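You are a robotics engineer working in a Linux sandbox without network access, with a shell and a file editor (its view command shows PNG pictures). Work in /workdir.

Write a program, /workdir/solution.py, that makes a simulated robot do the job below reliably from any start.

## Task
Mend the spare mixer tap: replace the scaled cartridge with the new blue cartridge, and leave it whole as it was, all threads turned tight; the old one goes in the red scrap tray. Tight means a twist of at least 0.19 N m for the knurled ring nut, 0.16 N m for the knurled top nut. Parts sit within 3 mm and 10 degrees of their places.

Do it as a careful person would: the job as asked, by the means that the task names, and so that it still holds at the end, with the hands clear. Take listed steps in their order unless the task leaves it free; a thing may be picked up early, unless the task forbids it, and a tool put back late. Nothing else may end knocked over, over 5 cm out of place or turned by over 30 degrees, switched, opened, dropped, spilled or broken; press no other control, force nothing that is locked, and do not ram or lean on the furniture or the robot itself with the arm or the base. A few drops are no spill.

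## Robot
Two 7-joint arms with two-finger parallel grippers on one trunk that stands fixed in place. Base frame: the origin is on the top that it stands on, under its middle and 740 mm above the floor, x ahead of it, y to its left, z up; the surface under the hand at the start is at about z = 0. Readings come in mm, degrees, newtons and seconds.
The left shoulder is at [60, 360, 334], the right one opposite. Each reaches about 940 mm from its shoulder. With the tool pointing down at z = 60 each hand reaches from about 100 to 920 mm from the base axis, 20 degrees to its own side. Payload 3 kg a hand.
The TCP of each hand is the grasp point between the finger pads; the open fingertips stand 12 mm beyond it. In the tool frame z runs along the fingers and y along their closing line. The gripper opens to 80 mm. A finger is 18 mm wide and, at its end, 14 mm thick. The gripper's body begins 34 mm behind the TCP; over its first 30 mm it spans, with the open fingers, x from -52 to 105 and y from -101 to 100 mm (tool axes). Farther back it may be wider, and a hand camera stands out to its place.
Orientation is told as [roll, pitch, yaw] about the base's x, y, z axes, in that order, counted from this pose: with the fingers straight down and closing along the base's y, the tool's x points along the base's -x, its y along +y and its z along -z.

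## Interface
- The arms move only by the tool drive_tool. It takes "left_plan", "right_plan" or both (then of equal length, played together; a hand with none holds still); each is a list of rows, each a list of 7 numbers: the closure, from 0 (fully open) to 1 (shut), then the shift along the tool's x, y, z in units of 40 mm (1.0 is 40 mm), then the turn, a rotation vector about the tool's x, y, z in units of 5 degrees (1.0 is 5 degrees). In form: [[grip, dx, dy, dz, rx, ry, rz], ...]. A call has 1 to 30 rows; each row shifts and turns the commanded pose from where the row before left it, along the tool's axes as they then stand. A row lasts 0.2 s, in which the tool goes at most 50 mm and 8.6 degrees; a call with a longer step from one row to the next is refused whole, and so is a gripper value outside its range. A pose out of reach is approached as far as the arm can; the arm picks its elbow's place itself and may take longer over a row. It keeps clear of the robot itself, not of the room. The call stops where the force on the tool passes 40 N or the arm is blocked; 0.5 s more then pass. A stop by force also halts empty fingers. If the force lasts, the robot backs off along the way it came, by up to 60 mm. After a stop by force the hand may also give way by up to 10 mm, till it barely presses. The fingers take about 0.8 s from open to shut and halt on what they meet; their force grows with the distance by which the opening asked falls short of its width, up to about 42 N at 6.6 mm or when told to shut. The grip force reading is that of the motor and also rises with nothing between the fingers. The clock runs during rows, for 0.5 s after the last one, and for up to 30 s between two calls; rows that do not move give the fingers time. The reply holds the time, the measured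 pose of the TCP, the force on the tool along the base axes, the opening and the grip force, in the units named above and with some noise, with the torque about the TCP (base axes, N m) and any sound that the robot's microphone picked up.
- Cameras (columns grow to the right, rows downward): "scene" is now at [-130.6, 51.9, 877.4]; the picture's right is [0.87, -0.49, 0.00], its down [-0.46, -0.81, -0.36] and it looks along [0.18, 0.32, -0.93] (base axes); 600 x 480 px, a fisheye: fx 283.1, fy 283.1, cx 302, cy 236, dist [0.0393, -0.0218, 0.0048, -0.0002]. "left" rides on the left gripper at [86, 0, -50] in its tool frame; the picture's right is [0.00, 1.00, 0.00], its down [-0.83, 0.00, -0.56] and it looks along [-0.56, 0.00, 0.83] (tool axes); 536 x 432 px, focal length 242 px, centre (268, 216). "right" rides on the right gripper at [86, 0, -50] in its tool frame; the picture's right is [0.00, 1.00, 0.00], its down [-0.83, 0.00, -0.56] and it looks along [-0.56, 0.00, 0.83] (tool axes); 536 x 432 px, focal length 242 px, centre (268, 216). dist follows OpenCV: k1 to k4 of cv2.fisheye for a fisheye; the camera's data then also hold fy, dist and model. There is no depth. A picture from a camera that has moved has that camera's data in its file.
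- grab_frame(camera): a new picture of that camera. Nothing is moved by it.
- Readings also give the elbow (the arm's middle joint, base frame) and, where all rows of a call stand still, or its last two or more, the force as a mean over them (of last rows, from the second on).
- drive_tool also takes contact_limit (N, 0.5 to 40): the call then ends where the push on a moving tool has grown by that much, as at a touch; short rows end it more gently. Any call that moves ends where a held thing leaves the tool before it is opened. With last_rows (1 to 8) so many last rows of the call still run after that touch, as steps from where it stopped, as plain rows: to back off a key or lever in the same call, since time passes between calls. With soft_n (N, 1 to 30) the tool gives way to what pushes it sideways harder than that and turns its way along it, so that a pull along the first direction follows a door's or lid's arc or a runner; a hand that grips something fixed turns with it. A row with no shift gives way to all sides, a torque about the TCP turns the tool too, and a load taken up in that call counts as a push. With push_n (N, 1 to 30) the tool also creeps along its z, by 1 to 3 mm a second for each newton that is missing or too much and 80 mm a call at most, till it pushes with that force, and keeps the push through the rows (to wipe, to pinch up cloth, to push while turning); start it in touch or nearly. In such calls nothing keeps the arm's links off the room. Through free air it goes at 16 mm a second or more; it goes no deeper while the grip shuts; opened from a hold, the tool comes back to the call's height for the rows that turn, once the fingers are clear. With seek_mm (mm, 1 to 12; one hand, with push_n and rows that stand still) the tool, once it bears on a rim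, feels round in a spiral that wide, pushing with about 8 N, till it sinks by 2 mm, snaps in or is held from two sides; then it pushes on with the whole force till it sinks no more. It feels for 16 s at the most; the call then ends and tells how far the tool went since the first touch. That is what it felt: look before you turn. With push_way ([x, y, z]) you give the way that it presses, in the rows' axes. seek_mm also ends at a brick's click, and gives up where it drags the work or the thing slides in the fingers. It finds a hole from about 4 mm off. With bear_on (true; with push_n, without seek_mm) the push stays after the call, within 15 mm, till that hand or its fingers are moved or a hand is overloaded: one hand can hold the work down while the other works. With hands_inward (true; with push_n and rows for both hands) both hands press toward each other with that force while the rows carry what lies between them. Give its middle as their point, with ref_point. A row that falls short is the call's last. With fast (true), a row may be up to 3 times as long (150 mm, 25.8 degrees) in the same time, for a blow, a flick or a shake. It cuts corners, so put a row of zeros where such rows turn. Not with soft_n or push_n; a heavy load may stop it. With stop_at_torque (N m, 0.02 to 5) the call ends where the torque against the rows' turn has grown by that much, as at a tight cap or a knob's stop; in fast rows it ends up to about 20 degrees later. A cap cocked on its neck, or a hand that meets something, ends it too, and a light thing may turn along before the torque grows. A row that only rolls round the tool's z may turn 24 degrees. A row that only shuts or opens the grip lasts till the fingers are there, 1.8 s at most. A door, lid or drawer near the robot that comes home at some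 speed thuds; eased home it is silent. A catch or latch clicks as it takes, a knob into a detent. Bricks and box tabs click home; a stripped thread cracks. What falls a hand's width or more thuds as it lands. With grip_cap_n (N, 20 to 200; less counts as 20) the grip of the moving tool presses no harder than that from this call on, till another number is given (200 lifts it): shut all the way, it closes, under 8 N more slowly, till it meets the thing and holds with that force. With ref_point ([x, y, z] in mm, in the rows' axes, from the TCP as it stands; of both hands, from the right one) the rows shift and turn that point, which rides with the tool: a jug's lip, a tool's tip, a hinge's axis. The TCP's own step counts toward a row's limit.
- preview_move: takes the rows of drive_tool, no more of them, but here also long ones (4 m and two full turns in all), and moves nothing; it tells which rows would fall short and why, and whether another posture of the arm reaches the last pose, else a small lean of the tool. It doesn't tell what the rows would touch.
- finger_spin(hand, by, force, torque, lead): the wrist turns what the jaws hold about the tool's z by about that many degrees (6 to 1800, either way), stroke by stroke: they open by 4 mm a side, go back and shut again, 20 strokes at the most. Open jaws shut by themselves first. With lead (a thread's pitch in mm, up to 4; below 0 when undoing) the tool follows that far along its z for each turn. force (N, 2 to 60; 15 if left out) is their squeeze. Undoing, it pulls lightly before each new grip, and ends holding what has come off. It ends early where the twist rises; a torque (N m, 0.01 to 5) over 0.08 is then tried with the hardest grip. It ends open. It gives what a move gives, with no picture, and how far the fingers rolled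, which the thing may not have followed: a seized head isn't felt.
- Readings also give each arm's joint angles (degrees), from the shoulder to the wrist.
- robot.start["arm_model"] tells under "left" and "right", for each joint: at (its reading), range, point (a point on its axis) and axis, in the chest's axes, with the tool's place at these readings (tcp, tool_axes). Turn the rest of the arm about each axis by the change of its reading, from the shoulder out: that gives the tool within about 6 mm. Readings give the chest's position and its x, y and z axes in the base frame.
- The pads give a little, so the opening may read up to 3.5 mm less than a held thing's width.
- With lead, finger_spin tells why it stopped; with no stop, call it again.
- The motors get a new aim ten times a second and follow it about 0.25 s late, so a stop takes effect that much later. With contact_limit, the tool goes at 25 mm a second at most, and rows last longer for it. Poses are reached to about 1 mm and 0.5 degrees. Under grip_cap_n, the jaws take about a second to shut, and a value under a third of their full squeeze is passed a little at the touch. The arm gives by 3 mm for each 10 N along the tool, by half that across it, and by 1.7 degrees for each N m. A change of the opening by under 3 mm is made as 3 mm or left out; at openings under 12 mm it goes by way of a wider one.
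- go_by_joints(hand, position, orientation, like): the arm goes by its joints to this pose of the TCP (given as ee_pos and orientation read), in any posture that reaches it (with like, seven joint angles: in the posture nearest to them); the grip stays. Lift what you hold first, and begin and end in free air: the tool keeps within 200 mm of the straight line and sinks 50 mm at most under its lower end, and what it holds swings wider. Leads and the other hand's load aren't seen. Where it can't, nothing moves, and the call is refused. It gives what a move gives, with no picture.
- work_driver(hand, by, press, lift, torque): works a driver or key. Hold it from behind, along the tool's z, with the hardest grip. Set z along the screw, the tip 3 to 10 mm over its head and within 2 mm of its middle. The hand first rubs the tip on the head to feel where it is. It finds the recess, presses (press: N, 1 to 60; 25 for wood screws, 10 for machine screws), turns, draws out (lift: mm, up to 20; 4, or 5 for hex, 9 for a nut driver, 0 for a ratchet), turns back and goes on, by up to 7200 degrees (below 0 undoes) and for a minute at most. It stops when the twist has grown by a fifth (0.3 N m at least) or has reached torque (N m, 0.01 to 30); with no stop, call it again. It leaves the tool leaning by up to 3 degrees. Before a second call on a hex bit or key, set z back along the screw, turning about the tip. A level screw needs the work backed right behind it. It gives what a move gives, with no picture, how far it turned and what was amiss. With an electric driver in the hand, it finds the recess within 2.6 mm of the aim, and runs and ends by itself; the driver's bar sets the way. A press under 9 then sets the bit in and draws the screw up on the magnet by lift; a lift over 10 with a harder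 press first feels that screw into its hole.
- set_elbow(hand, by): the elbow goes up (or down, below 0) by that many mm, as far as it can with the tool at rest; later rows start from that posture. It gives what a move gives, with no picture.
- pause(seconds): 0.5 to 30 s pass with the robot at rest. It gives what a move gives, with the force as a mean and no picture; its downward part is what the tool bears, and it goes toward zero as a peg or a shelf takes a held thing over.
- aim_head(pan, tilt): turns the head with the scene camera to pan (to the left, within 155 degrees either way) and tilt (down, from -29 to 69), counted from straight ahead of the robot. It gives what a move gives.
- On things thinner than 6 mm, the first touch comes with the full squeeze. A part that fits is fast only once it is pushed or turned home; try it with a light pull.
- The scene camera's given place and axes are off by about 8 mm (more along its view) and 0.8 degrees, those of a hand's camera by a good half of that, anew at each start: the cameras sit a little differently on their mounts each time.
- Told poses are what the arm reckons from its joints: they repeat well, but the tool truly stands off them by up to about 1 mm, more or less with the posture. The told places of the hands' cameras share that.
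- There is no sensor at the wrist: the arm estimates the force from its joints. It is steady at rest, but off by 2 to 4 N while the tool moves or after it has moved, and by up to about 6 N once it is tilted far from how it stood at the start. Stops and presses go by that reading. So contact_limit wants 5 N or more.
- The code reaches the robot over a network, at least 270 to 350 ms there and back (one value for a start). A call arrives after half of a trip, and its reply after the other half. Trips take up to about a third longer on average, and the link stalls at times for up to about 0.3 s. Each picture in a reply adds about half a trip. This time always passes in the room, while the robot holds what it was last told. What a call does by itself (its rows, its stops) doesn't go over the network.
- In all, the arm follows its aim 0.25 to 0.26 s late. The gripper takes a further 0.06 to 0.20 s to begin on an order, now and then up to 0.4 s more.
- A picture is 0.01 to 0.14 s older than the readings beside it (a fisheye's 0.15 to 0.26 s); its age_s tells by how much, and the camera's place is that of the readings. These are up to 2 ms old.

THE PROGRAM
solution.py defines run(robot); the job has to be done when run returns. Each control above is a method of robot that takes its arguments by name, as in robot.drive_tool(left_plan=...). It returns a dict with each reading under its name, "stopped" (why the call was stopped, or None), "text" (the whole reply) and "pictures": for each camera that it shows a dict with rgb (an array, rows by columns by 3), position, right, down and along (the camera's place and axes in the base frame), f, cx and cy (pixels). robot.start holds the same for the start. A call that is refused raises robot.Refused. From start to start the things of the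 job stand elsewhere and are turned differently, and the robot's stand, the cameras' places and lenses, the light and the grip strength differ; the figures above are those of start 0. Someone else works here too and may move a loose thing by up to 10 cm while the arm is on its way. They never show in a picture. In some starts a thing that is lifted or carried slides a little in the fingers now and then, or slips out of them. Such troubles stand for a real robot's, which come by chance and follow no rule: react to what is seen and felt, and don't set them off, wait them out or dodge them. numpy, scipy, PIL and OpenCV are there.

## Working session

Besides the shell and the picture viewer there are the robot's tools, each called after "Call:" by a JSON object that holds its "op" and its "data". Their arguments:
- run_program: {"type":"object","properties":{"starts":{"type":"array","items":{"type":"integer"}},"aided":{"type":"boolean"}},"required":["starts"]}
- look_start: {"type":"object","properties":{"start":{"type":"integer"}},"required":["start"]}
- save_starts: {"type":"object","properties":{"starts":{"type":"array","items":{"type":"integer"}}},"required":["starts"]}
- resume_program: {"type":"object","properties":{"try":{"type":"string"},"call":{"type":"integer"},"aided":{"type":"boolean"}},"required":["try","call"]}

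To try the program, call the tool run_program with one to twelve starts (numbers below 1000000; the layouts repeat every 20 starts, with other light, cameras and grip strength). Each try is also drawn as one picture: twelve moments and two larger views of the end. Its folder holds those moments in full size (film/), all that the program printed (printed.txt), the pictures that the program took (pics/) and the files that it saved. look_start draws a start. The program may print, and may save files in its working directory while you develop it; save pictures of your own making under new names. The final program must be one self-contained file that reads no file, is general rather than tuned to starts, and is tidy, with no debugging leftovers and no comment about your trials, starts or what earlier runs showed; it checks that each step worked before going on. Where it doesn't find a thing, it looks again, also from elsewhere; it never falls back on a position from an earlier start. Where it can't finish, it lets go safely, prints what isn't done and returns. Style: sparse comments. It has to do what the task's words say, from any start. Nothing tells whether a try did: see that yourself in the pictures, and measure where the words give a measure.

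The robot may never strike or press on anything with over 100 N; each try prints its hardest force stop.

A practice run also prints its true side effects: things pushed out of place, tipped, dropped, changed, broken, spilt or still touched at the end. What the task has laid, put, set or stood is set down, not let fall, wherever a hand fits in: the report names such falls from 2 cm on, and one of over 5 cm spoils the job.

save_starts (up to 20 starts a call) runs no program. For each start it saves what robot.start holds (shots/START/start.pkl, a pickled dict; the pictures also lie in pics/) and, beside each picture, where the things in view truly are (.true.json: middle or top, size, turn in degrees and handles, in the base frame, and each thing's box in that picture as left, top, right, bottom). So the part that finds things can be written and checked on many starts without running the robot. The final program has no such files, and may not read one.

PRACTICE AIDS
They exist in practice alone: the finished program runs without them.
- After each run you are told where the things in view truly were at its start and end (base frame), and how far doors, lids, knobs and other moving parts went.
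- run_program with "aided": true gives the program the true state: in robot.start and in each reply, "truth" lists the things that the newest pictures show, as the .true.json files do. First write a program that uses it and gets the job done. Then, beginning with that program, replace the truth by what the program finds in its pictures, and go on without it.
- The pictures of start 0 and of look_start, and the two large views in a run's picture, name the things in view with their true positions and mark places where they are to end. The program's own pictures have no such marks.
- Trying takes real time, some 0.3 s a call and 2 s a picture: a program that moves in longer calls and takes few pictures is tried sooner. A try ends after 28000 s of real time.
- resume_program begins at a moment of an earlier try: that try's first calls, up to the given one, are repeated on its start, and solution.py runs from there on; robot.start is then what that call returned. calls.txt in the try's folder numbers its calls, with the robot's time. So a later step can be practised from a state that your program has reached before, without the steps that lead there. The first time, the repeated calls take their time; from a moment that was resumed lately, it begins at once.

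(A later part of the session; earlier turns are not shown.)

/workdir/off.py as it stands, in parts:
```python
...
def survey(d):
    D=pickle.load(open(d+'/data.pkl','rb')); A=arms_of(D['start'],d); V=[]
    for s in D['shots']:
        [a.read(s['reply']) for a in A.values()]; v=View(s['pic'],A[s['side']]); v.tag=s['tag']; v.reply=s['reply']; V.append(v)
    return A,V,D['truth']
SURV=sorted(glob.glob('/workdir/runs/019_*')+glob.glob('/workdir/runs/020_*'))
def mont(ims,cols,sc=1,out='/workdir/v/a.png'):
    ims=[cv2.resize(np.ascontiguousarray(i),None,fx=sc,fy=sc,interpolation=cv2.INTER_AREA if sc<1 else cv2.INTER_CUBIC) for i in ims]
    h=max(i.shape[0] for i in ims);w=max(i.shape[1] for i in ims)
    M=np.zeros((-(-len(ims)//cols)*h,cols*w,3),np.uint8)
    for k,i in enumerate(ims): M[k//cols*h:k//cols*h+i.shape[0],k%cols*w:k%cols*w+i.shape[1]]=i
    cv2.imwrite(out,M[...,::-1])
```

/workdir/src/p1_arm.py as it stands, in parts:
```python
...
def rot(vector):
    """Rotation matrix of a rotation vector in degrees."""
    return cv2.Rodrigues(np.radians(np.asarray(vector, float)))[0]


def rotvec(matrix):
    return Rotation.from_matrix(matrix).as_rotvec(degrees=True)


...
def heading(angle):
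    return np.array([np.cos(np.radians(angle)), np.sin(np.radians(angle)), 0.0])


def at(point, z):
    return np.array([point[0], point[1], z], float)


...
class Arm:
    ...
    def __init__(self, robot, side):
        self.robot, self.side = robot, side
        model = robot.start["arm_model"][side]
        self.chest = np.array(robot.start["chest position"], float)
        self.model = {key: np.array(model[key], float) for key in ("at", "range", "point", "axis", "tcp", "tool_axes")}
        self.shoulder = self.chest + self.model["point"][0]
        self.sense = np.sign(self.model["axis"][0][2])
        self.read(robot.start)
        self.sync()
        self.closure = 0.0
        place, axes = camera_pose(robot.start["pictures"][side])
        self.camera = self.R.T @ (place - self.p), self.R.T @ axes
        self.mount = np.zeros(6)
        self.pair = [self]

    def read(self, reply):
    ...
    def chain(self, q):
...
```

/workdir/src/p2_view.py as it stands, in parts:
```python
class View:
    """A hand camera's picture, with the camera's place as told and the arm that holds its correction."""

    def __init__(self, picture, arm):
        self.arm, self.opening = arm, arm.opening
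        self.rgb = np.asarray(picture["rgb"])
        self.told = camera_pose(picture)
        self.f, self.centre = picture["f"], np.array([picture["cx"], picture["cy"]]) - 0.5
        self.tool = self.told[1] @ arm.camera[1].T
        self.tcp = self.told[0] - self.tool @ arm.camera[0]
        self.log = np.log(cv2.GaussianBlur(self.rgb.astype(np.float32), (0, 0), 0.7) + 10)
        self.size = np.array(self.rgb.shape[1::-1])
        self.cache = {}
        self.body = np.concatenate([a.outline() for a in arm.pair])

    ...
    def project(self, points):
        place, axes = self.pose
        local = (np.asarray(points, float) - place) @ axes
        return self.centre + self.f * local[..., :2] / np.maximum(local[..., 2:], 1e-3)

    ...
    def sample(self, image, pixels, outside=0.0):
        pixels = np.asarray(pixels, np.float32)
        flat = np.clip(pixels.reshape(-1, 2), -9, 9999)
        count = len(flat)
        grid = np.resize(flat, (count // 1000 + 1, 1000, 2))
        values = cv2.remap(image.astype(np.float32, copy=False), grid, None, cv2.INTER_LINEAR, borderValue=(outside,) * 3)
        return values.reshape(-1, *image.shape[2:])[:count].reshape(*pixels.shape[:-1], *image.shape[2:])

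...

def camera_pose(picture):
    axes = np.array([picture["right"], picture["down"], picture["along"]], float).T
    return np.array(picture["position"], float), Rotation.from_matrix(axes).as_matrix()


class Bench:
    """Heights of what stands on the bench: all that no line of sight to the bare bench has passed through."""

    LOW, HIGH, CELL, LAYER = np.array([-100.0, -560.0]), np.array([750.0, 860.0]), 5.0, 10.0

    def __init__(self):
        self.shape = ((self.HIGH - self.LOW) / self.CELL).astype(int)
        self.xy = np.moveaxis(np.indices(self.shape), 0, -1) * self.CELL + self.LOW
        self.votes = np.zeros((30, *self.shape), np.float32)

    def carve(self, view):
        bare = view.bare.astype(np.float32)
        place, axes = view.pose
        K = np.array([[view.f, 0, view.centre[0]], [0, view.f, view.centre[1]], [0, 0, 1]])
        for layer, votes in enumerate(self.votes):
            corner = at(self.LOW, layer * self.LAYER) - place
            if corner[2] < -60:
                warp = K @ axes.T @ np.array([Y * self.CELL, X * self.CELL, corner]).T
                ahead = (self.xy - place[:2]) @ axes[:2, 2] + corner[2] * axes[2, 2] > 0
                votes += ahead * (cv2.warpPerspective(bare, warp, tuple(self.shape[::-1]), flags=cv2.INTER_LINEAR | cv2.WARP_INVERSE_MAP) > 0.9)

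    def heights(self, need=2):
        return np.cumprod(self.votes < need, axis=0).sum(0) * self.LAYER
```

View /workdir/v/a.png

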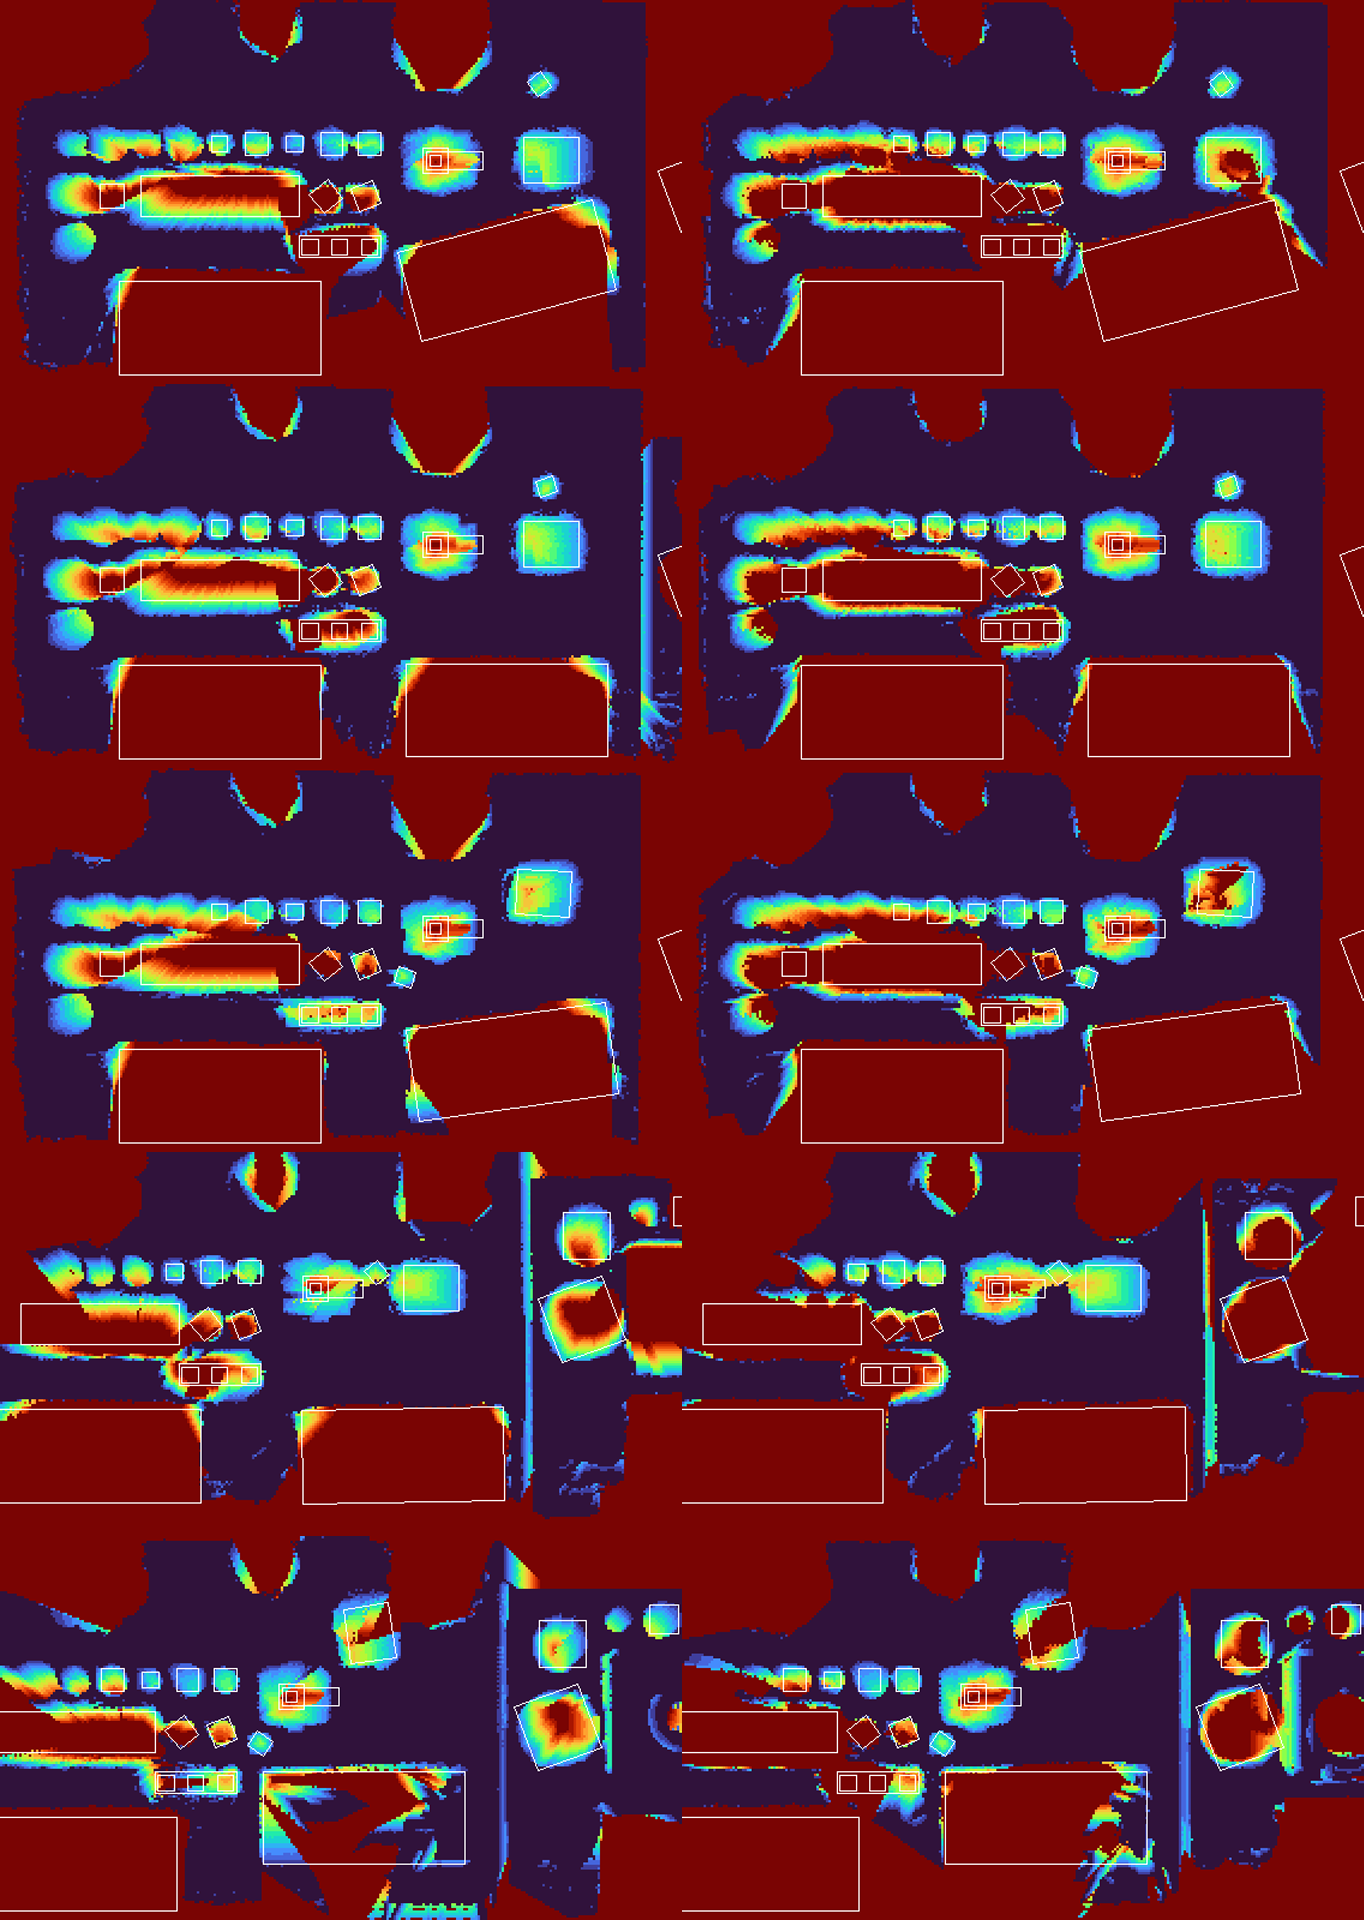

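```bash
cd /workdir && cat > t3.py <<'E'
from off import *
np.set_printoptions(suppress=True,linewidth=200)
for d in SURV[1:3]:
    A,V,T=survey(d)
    for v in V:
        if v.arm.side!='right': continue
        v.arm.read(v.reply); a=v.arm
        print(v.tag,(a.R.T@(v.told[0]-a.p)).round(2),'base',(v.told[0]-a.p-a.R@[86.2,0,-50.9]).round(2),rotvec(a.R.T@v.told[1]@a.camera[1].T).round(2),a.p,v.reply['right_orientation'],(a.chain(a.q)[0]-a.p).round(1))
E
python3 t3.py; grep -v "^ *$" runs/020_start20/calls.txt | sed -n 24,32p | cut -c1-200
```

```text
wide [ 86.55  -0.4  -51.11] base [-0.16 -0.43  0.34] [0.12 0.05 0.02] [ 483.4 -285.1  400.6] [0.1, 24.8, 9.9] [ 0.1 -0.2 -0.3]
wide [ 86.51  -0.52 -51.13] base [ 0.18 -0.52  0.34] [-0.2   0.01  0.17] [398.2 -94.9 399.8] [-0.1, 25.2, 38.1] [-0.4  0.5  0.5]
wide [ 86.96  -0.07 -50.92] base [-0.21 -0.65  0.34] [-0.2   0.01  0.06] [234.1  33.  400.3] [-0.2, 25.0, 66.0] [ 0.5  0.1 -0.3]
ring [ 85.73  -0.03 -51.5 ] base [ 0.42 -0.2   0.6 ] [0.11 0.04 0.03] [231.2  -5.4 231.1] [0.3, 0.0, -20.9] [-0.3 -0.4 -0.3]
ring [ 86.59   0.27 -51.  ] base [-0.41 -0.24  0.1 ] [-0.13  0.08  0.35] [231.   -5.  230.2] [-0.1, 0.0, 64.5] [ 0.2 -0.3  0.2]
ring [ 86.49   1.08 -51.3 ] base [-0.2 -1.1  0.4] [-0.22 -0.02  0.57] [230.8  -4.8 230.3] [0.0, 0.0, 154.8] [-0.1  0.2  0.3]
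ring [ 85.68   1.05 -50.75] base [ 0.73 -0.92 -0.15] [-0.09 -0.14  0.45] [230.9  -5.  231.5] [0.0, 0.1, -115.5] [ 0.4  0.4 -0.2]
pads [ 85.73   0.4  -50.85] base [ 0.15 -0.6  -0.05] [-0.09 -0.16  0.05] [231.   -5.1 231.2] [0.0, 0.1, -116.0] [0.2 0.1 0. ]
cart [ 85.63   0.57 -51.1 ] base [ 0.   -0.81  0.2 ] [-0.11 -0.05  0.02] [308.5 180.2 165.5] [-0.1, 0.0, -134.7] [-0.   0.5  0.3]
cart [ 86.2    0.59 -50.95] base [-0.15 -0.57  0.05] [-0.18 -0.05 -0.05] [308.4 180.4 166. ] [0.0, -0.1, 165.0] [-0.3  0.2  0.3]
cart [ 86.57   0.02 -50.95] base [ 0.08 -0.36  0.05] [-0.12  0.07 -0.05] [308.3 179.9 165.9] [0.1, -0.3, 104.9] [-0.4 -0.1 -0.8]
cart [ 86.62  -0.64 -50.8 ] base [ 0.16 -0.75 -0.1 ] [ 0.05  0.06 -0.1 ] [308.5 180.1 166. ] [0.3, 0.0, 45.1] [-0.6  0.2 -0.5]
cart [ 86.4  -0.3 -51.1] base [-0.27 -0.24  0.2 ] [-0.03 -0.05  0.1 ] [308.8 180.1 166. ] [0.1, 0.2, -14.7] [-0.7  0.5 -0.2]
wide [ 86.79  -0.07 -51.11] base [-0.42 -0.15  0.44] [0.04 0.04 0.  ] [ 483.2 -284.9  399.5] [0.0, 24.9, 10.1] [-0.3 -0.2  0.4]
wide [ 87.49  -1.03 -51.78] base [ 0.01 -1.31  1.34] [ 0.07 -0.02 -0.01] [398.2 -94.1 399. ] [0.1, 24.9, 38.1] [-0.3  0.2  0.1]
wide [ 86.86   0.64 -50.64] base [-0.87 -0.39  0.04] [-0.09 -0.03  0.07] [234.8  33.2 399.8] [-0.2, 25.1, 66.0] [-0.3 -0.2  0.1]
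ring [ 86.85   0.08 -51.35] base [-0.62  0.22  0.45] [-0.01  0.02 -0.02] [281.8 344.8 229.5] [-0.1, 0.1, -12.4] [ 0.4 -0.  -0.2]
ring [ 85.94   1.05 -51.35] base [-0.92  0.56  0.45] [-0.02 -0.04  0.39] [281.6 344.4 229.6] [-0.2, 0.1, 72.7] [ 0.8 -0.   0. ]
ring [ 86.37   0.38 -51.2 ] base [ 0.06 -0.41  0.3 ] [-0.   -0.03  0.34] [281.4 345.  229.6] [0.0, 0.0, 162.8] [0.  0.4 0.1]
ring [ 86.34   0.28 -50.9 ] base [0.31 0.06 0.  ] [-0.04 -0.02  0.2 ] [281.4 345.  229.9] [0.0, 0.0, -107.2] [0.2 0.5 0.8]
pads [ 86.19  -0.09 -51.2 ] base [-0.09  0.02  0.3 ] [ 0.07 -0.02  0.04] [281.6 345.  229.6] [0.1, 0.0, -107.4] [0.5 0.2 0.5]
24 38.3 s drive_tool
25 38.6 s grab_frame
26 40.5 s drive_tool
27 40.9 s grab_frame
28 42.6 s drive_tool
29 42.9 s preview_move
30 45.1 s drive_tool
31 45.4 s grab_frame
32 45.9 s preview_move
```

```bash
cd /workdir
cat > t3.py <<'E'
from off import *
ims=[]
for d in SURV[1:9:2]:
    A,V,T=survey(d)
    v=[v for v in V if v.tag=='pads'][0]
    ims.append((255*(v.rgb[270:400,160:380]/255.)**0.6).astype(np.uint8))
    v=[v for v in V if v.tag=='ring'][0]
    ims.append((255*(np.hstack([v.rgb[270:400,85:195],v.rgb[270:400,340:450]])/255.)**0.6).astype(np.uint8))
mont(ims[:6],2,3.6)
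E
python3 t3.py
```

```text
(no output)
```

View /workdir/v/a.png

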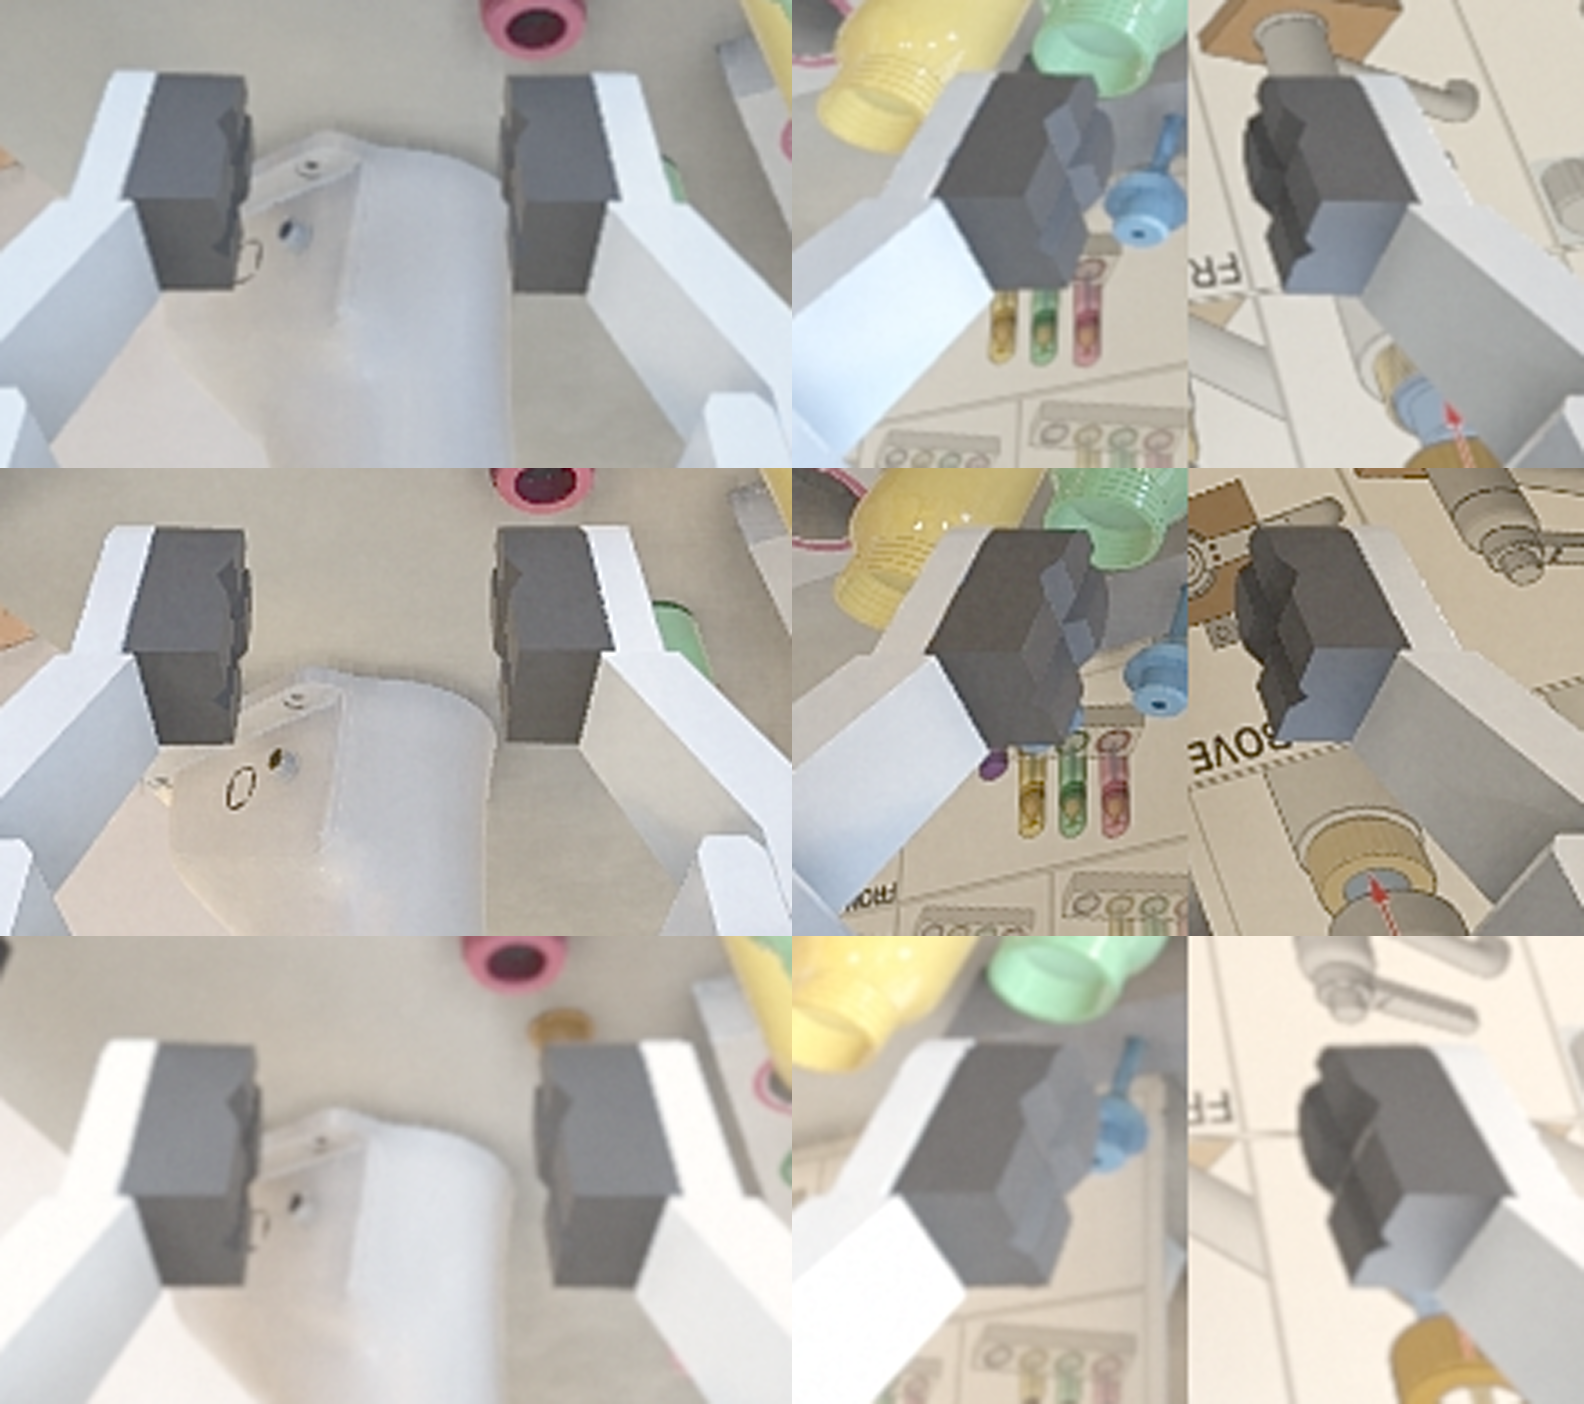

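```bash
cd /workdir && sed -i 's/^        place, axes = camera_pose(robot.start\["pictures"\]\[side\])\n//' src/p1_arm.py && python3 - <<'E'
s=open('/workdir/src/p1_arm.py').read()
s=s.replace("""        place, axes = camera_pose(robot.start["pictures"][side])
        self.camera = self.R.T @ (place - self.p), self.R.T @ axes
""","")
open('/workdir/src/p1_arm.py','w').write(s)
s=open('/workdir/src/p2_view.py').read()
s=s.replace("""        self.told = camera_pose(picture)
""","""        axes = np.array([picture["right"], picture["down"], picture["along"]], float).T
        self.told = np.array(picture["position"], float), Rotation.from_matrix(axes).as_matrix()
""")
s=s.replace("arm.camera[1].T","self.AXES.T").replace("arm.camera[0]","self.PLACE")
s=s.replace('''holds its correction."""
''','''holds its correction."""

    PLACE, AXES = np.array([86.2, 0.0, -50.9]), rot(Y * -34) @ rot(Z * 90)
''')
a=s.index("def camera_pose"); b=s.index("class Bench")
s=s[:a]+s[b:]
open('/workdir/src/p2_view.py','w').write(s)
E
cat > t3.py <<'E'
from off import *
np.set_printoptions(suppress=True,linewidth=200,precision=2)
print(rotvec(View.AXES))
res={}
for d in SURV:
    A,V,T=survey(d)
    tap=np.array(T['knurled top nut']['centre'])
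    P={'wood':[at(tap+[a,b,0],18) for a in(-36,36) for b in (-25,45)]}
    for n,t in T.items():
        if 'centre' not in t: continue
        c=np.array(t['centre'])
        if n=='blue cartridge': P[n]=[at(c,22)]
        if n=='red scrap tray': P[n]=[at(c+[a,b,0],4) for a in(-15,15) for b in (-15,15)]
        if n=='pink collar': P[n]=[at(c+heading(a)*18,20) for a in (0,90,180,270)]
        if n.startswith('vent tube'): P['vent']=[at(c+heading(a)*9,80) for a in (0,90,180,270)]
        if n.startswith('teat'): P['teat']=[at(c,12)]
        if n=='yellow hood': P[n]=[at(c,30)]
    for n,p in P.items():
        for side in ('left','right'):
            vals=[]
            for v in V:
                uv=v.project(np.array(p)); ok=v.sample(v.clear,uv)>0.9
                if v.arm.side==side: vals+=list(v.sample(v.tint,uv)[ok])
            if len(vals)>1:
                m=np.median(vals,axis=0); res.setdefault(n,[]).append([m[0]-m[1],m[2]-m[1],m[1]])
for n,r in res.items(): print(n,'R-G,B-G,G: min',np.min(r,0),'med',np.median(r,0),'max',np.max(r,0))
E
python3 t3.py
```

```text
[-26.63 -26.63  87.11]
wood R-G,B-G,G: min [ 0.13 -0.27 -0.6 ] med [ 0.19 -0.23 -0.52] max [ 0.26 -0.08 -0.4 ]
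red scrap tray R-G,B-G,G: min [ 0.69 -0.09 -1.3 ] med [ 0.87 -0.04 -1.13] max [ 1.02  0.01 -0.75]
vent R-G,B-G,G: min [-0.43  0.22 -0.54] med [-0.39  0.33 -0.3 ] max [-0.27  0.37 -0.14]
teat R-G,B-G,G: min [ 0.12 -0.44 -0.38] med [ 0.22 -0.38 -0.32] max [ 0.28 -0.31 -0.23]
yellow hood R-G,B-G,G: min [ 0.01 -0.54 -0.05] med [ 0.09 -0.46  0.02] max [ 0.12 -0.41  0.11]
pink collar R-G,B-G,G: min [ 0.24  0.11 -1.09] med [ 0.51  0.23 -0.62] max [ 0.6   0.28 -0.46]
blue cartridge R-G,B-G,G: min [-0.62  0.47 -0.99] med [-0.43  0.55 -0.73] max [-0.32  0.66 -0.52]
```

```bash
cd /workdir && ls && cat src/p1_arm.py
```

```text
__pycache__
ba.py
base.py
mk.sh
mont.py
off.py
old
pics
runs
shots
show.sh
solution.py
src
start0
t1.py
t2.py
t3.py
tab.py
v
"""Mend the mixer tap: take it apart, swap the cartridge, and screw it together again."""
import cv2
import numpy as np
from scipy import ndimage
from scipy.optimize import least_squares
from scipy.spatial.transform import Rotation

X, Y, Z = np.eye(3)
FLIP = np.diag([-1.0, 1.0, -1.0])


class Failed(Exception):
    """A step that could not be done."""


def rot(vector):
    """Rotation matrix of a rotation vector in degrees."""
    return cv2.Rodrigues(np.radians(np.asarray(vector, float)))[0]


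def rotvec(matrix):
    return Rotation.from_matrix(matrix).as_rotvec(degrees=True)


def tool(yaw, lean=0.0):
    """Tool axes: fingers down, leant about the closing line (camera up), then turned."""
    return rot(Z * yaw) @ rot(Y * lean) @ FLIP


def wrap(angle, period=360.0):
    return (angle + period / 2) % period - period / 2


def bearing(vector):
    return float(np.degrees(np.arctan2(vector[1], vector[0])))


def heading(angle):
    return np.array([np.cos(np.radians(angle)), np.sin(np.radians(angle)), 0.0])


def at(point, z):
    return np.array([point[0], point[1], z], float)


def gap(a, b):
    return float(np.hypot(a[0] - b[0], a[1] - b[1]))


class Arm:
    """One arm: its readings, its commanded pose, its kinematics and its plain moves."""

    def __init__(self, robot, side):
        self.robot, self.side = robot, side
        model = robot.start["arm_model"][side]
        self.chest = np.array(robot.start["chest position"], float)
        self.model = {key: np.array(model[key], float) for key in ("at", "range", "point", "axis", "tcp", "tool_axes")}
        self.shoulder = self.chest + self.model["point"][0]
        self.sense = np.sign(self.model["axis"][0][2])
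        self.read(robot.start)
        self.sync()
        self.closure = 0.0
        self.mount = np.zeros(6)
        self.pair = [self]

    def read(self, reply):
        def get(name):
            return np.array(reply[f"{self.side}_{name}"], float)
        self.reply = reply
        self.p = get("ee_pos")
        self.R = Rotation.from_euler("xyz", get("orientation"), degrees=True).as_matrix() @ FLIP
        self.force, self.torque, self.q = get("wrist_force"), get("torque"), get("joint angles")
        self.opening = float(get("opening"))
        return reply

    def sync(self):
        self.aim_p, self.aim_R = self.p.copy(), self.R.copy()

    @property
    def yaw(self):
        return bearing(self.aim_R[:, 1]) - 90

    @property
    def lean(self):
        return float(np.degrees(np.arcsin(np.clip(self.aim_R[2, 0], -1, 1))))

    def chain(self, q):
        R, t, axes, points = np.eye(3), self.chest, [], []
        for axis, point, angle in zip(self.model["axis"], self.model["point"], q - self.model["at"]):
            axes.append(R @ axis)
            points.append(R @ point + t)
            step = rot(axis * angle)
            R, t = R @ step, t + R @ (point - step @ point)
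        return R @ self.model["tcp"] + t, R @ self.model["tool_axes"].T, np.array(axes), np.array(points)

    def outline(self):
        """Points along the arm from its foot to its forearm."""
        joints = self.chain(self.q)[3]
        ends = [at(self.shoulder, 40), joints[1], joints[2], joints[3], joints[4]]
        return np.concatenate([np.linspace(a, b, 8) for a, b in zip(ends, ends[1:])])

    def posture(self, p, yaw, lean=0.0, spare=20.0):
        """Joint angles with the elbow up for a pose, or None where it is out of reach."""
        azimuth, goal = bearing(p - self.shoulder), tool(yaw, lean)
        q = np.array([azimuth * self.sense, 15, 0, 110, 0, 55, wrap(azimuth - yaw) * self.sense])
        free = [0, 1, 3, 4, 5, 6]
        for _ in range(30):
            tcp, R, axes, points = self.chain(q)
            error = np.r_[(p - tcp) / 300, cv2.Rodrigues(goal @ R.T)[0].ravel()]
            if np.abs(error).max() < 2e-3:
                low, high = self.model["range"].T
                q[6] = wrap(q[6] - (low[6] + high[6]) / 2) + (low[6] + high[6]) / 2
                room = np.minimum(q - low, high - q) - [6, 4, 0, 1.5, 6, 6, spare]
                return q if room.min() > 0 and q[3] > 35 else None
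            J = np.c_[np.cross(axes, tcp - points) / 300, axes][free].T
            q[free] += np.clip(np.degrees(np.linalg.solve(J.T @ J + 1e-4 * np.eye(6), J.T @ error)), -25, 25)
        return None

    def drive(self, rows, **options):
        """Play rows; false where the robot stopped on the way."""
        for first in range(0, len(rows), 30):
            batch = [[float(v) for v in row] for row in rows[first:first + 30]]
            self.read(self.robot.drive_tool(**{f"{self.side}_plan": batch}, **options))
            for row in batch:
                self.aim_p = self.aim_p + self.aim_R @ row[1:4] * 40
                self.aim_R = self.aim_R @ rot(np.array(row[4:]) * 5)
            if self.reply["stopped"] or "push_n" in options or np.linalg.norm(self.aim_p - self.p) > 8:
                self.sync()
            if self.reply["stopped"]:
                return False
        return True

    def rows(self, poses, step=45.0):
        """Rows that lead from the commanded pose through the given ones."""
        p, R, rows = self.aim_p, self.aim_R, []
        for goal_p, goal_R in poses:
            turn, shift = rotvec(R.T @ goal_R), goal_p - p
            only_roll = np.linalg.norm(shift) < 1e-6 and np.abs(turn[:2]).max() < 1e-4
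            if only_roll:
                turn[:2] = shift[:] = 0
            count = int(np.ceil(max(np.linalg.norm(shift) / step, np.linalg.norm(turn) / (23 if only_roll else 8.2)) - 1e-4))
            for i in range(count):
                rows.append([self.closure, *((R @ rot(turn * i / count)).T @ shift / count / 40), *(turn / count / 5)])
            p, R = goal_p, goal_R
        return rows

    def move(self, p, yaw=None, lean=None, step=45.0, **options):
        R = tool(self.yaw if yaw is None else yaw, self.lean if lean is None else lean)
        return self.drive(self.rows([(np.array(p, float), R)], step), **options)

    def still(self, count=1):
        return [[self.closure, 0, 0, 0, 0, 0, 0]] * count

    def jaws(self, opening, **options):
        self.closure = float(np.clip(1 - opening / 80, 0, 1))
        return self.drive(self.still(), **options)

    def can(self, poses):
        """Whether the robot expects to get through these poses, clear of itself."""
        p, R, rows = self.aim_p, self.aim_R, []
        for goal_p, goal_R in poses:
            rows.append([self.closure, *map(float, R.T @ (goal_p - p) / 40), *map(float, rotvec(R.T @ goal_R) / 5)])
            p, R = goal_p, goal_R
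        return "fall short" not in self.robot.preview_move(**{f"{self.side}_plan": rows})["text"]

    def take_posture(self, q):
        p, R = self.chain(np.array(q, float))[:2]
        angles = Rotation.from_matrix(R @ FLIP).as_euler("xyz", degrees=True)
        self.read(self.robot.go_by_joints(hand=self.side, position=p.tolist(), orientation=angles.tolist(),
                                          like=[float(v) for v in q]))
        self.sync()

    def route(self, p, yaw, lean=0.0, height=0.0):
        """Poses that rise to height, go round the shoulder and come down on the goal."""
        q = self.posture(p, yaw, lean, spare=5)
        if q is None:
            raise Failed("a pose is out of reach")
        sweep = bearing(p - self.shoulder) - bearing(self.aim_p - self.shoulder)
        turn = sweep - (q[6] - self.q[6]) * self.sense
        turn += wrap(yaw - self.yaw - turn)
        start, yaw0, lean0 = at(self.aim_p, max(self.aim_p[2], height)), self.yaw, self.lean
        poses = [(start, tool(yaw0, lean0))]
        count = int(max(gap(start, p), abs(np.radians(sweep)) * gap(p, self.shoulder)) / 40) + 1
        if max(abs(lean), abs(lean0)) < 1 and abs(turn) > 8 * count + 20:
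            poses = [(start, tool(yaw0 + part)) for part in np.linspace(0, turn - sweep, 3)]
            yaw0, lean0, turn = yaw0 + turn - sweep, 0.0, sweep
        count = max(count, int(np.hypot(turn, lean - lean0) / 8) + 1)
        first = [bearing(start - self.shoulder), gap(start, self.shoulder), start[2], yaw0, lean0]
        last = [bearing(p - self.shoulder), gap(p, self.shoulder), max(p[2], height), yaw0 + turn, lean]
        for azimuth, radius, z, *angles in np.linspace(first, last, count + 1)[1:]:
            poses.append((at(self.shoulder + heading(azimuth) * radius, z), tool(*angles)))
        return poses + [(p, tool(yaw, lean))]

    def swing(self, p, yaw, lean=0.0, height=0.0):
        return self.drive(self.rows(self.route(p, yaw, lean, height), 49)) and np.linalg.norm(self.p - p) < 4

    def look(self):
        return View(self.robot.grab_frame(camera=self.side)["pictures"][self.side], self)
```

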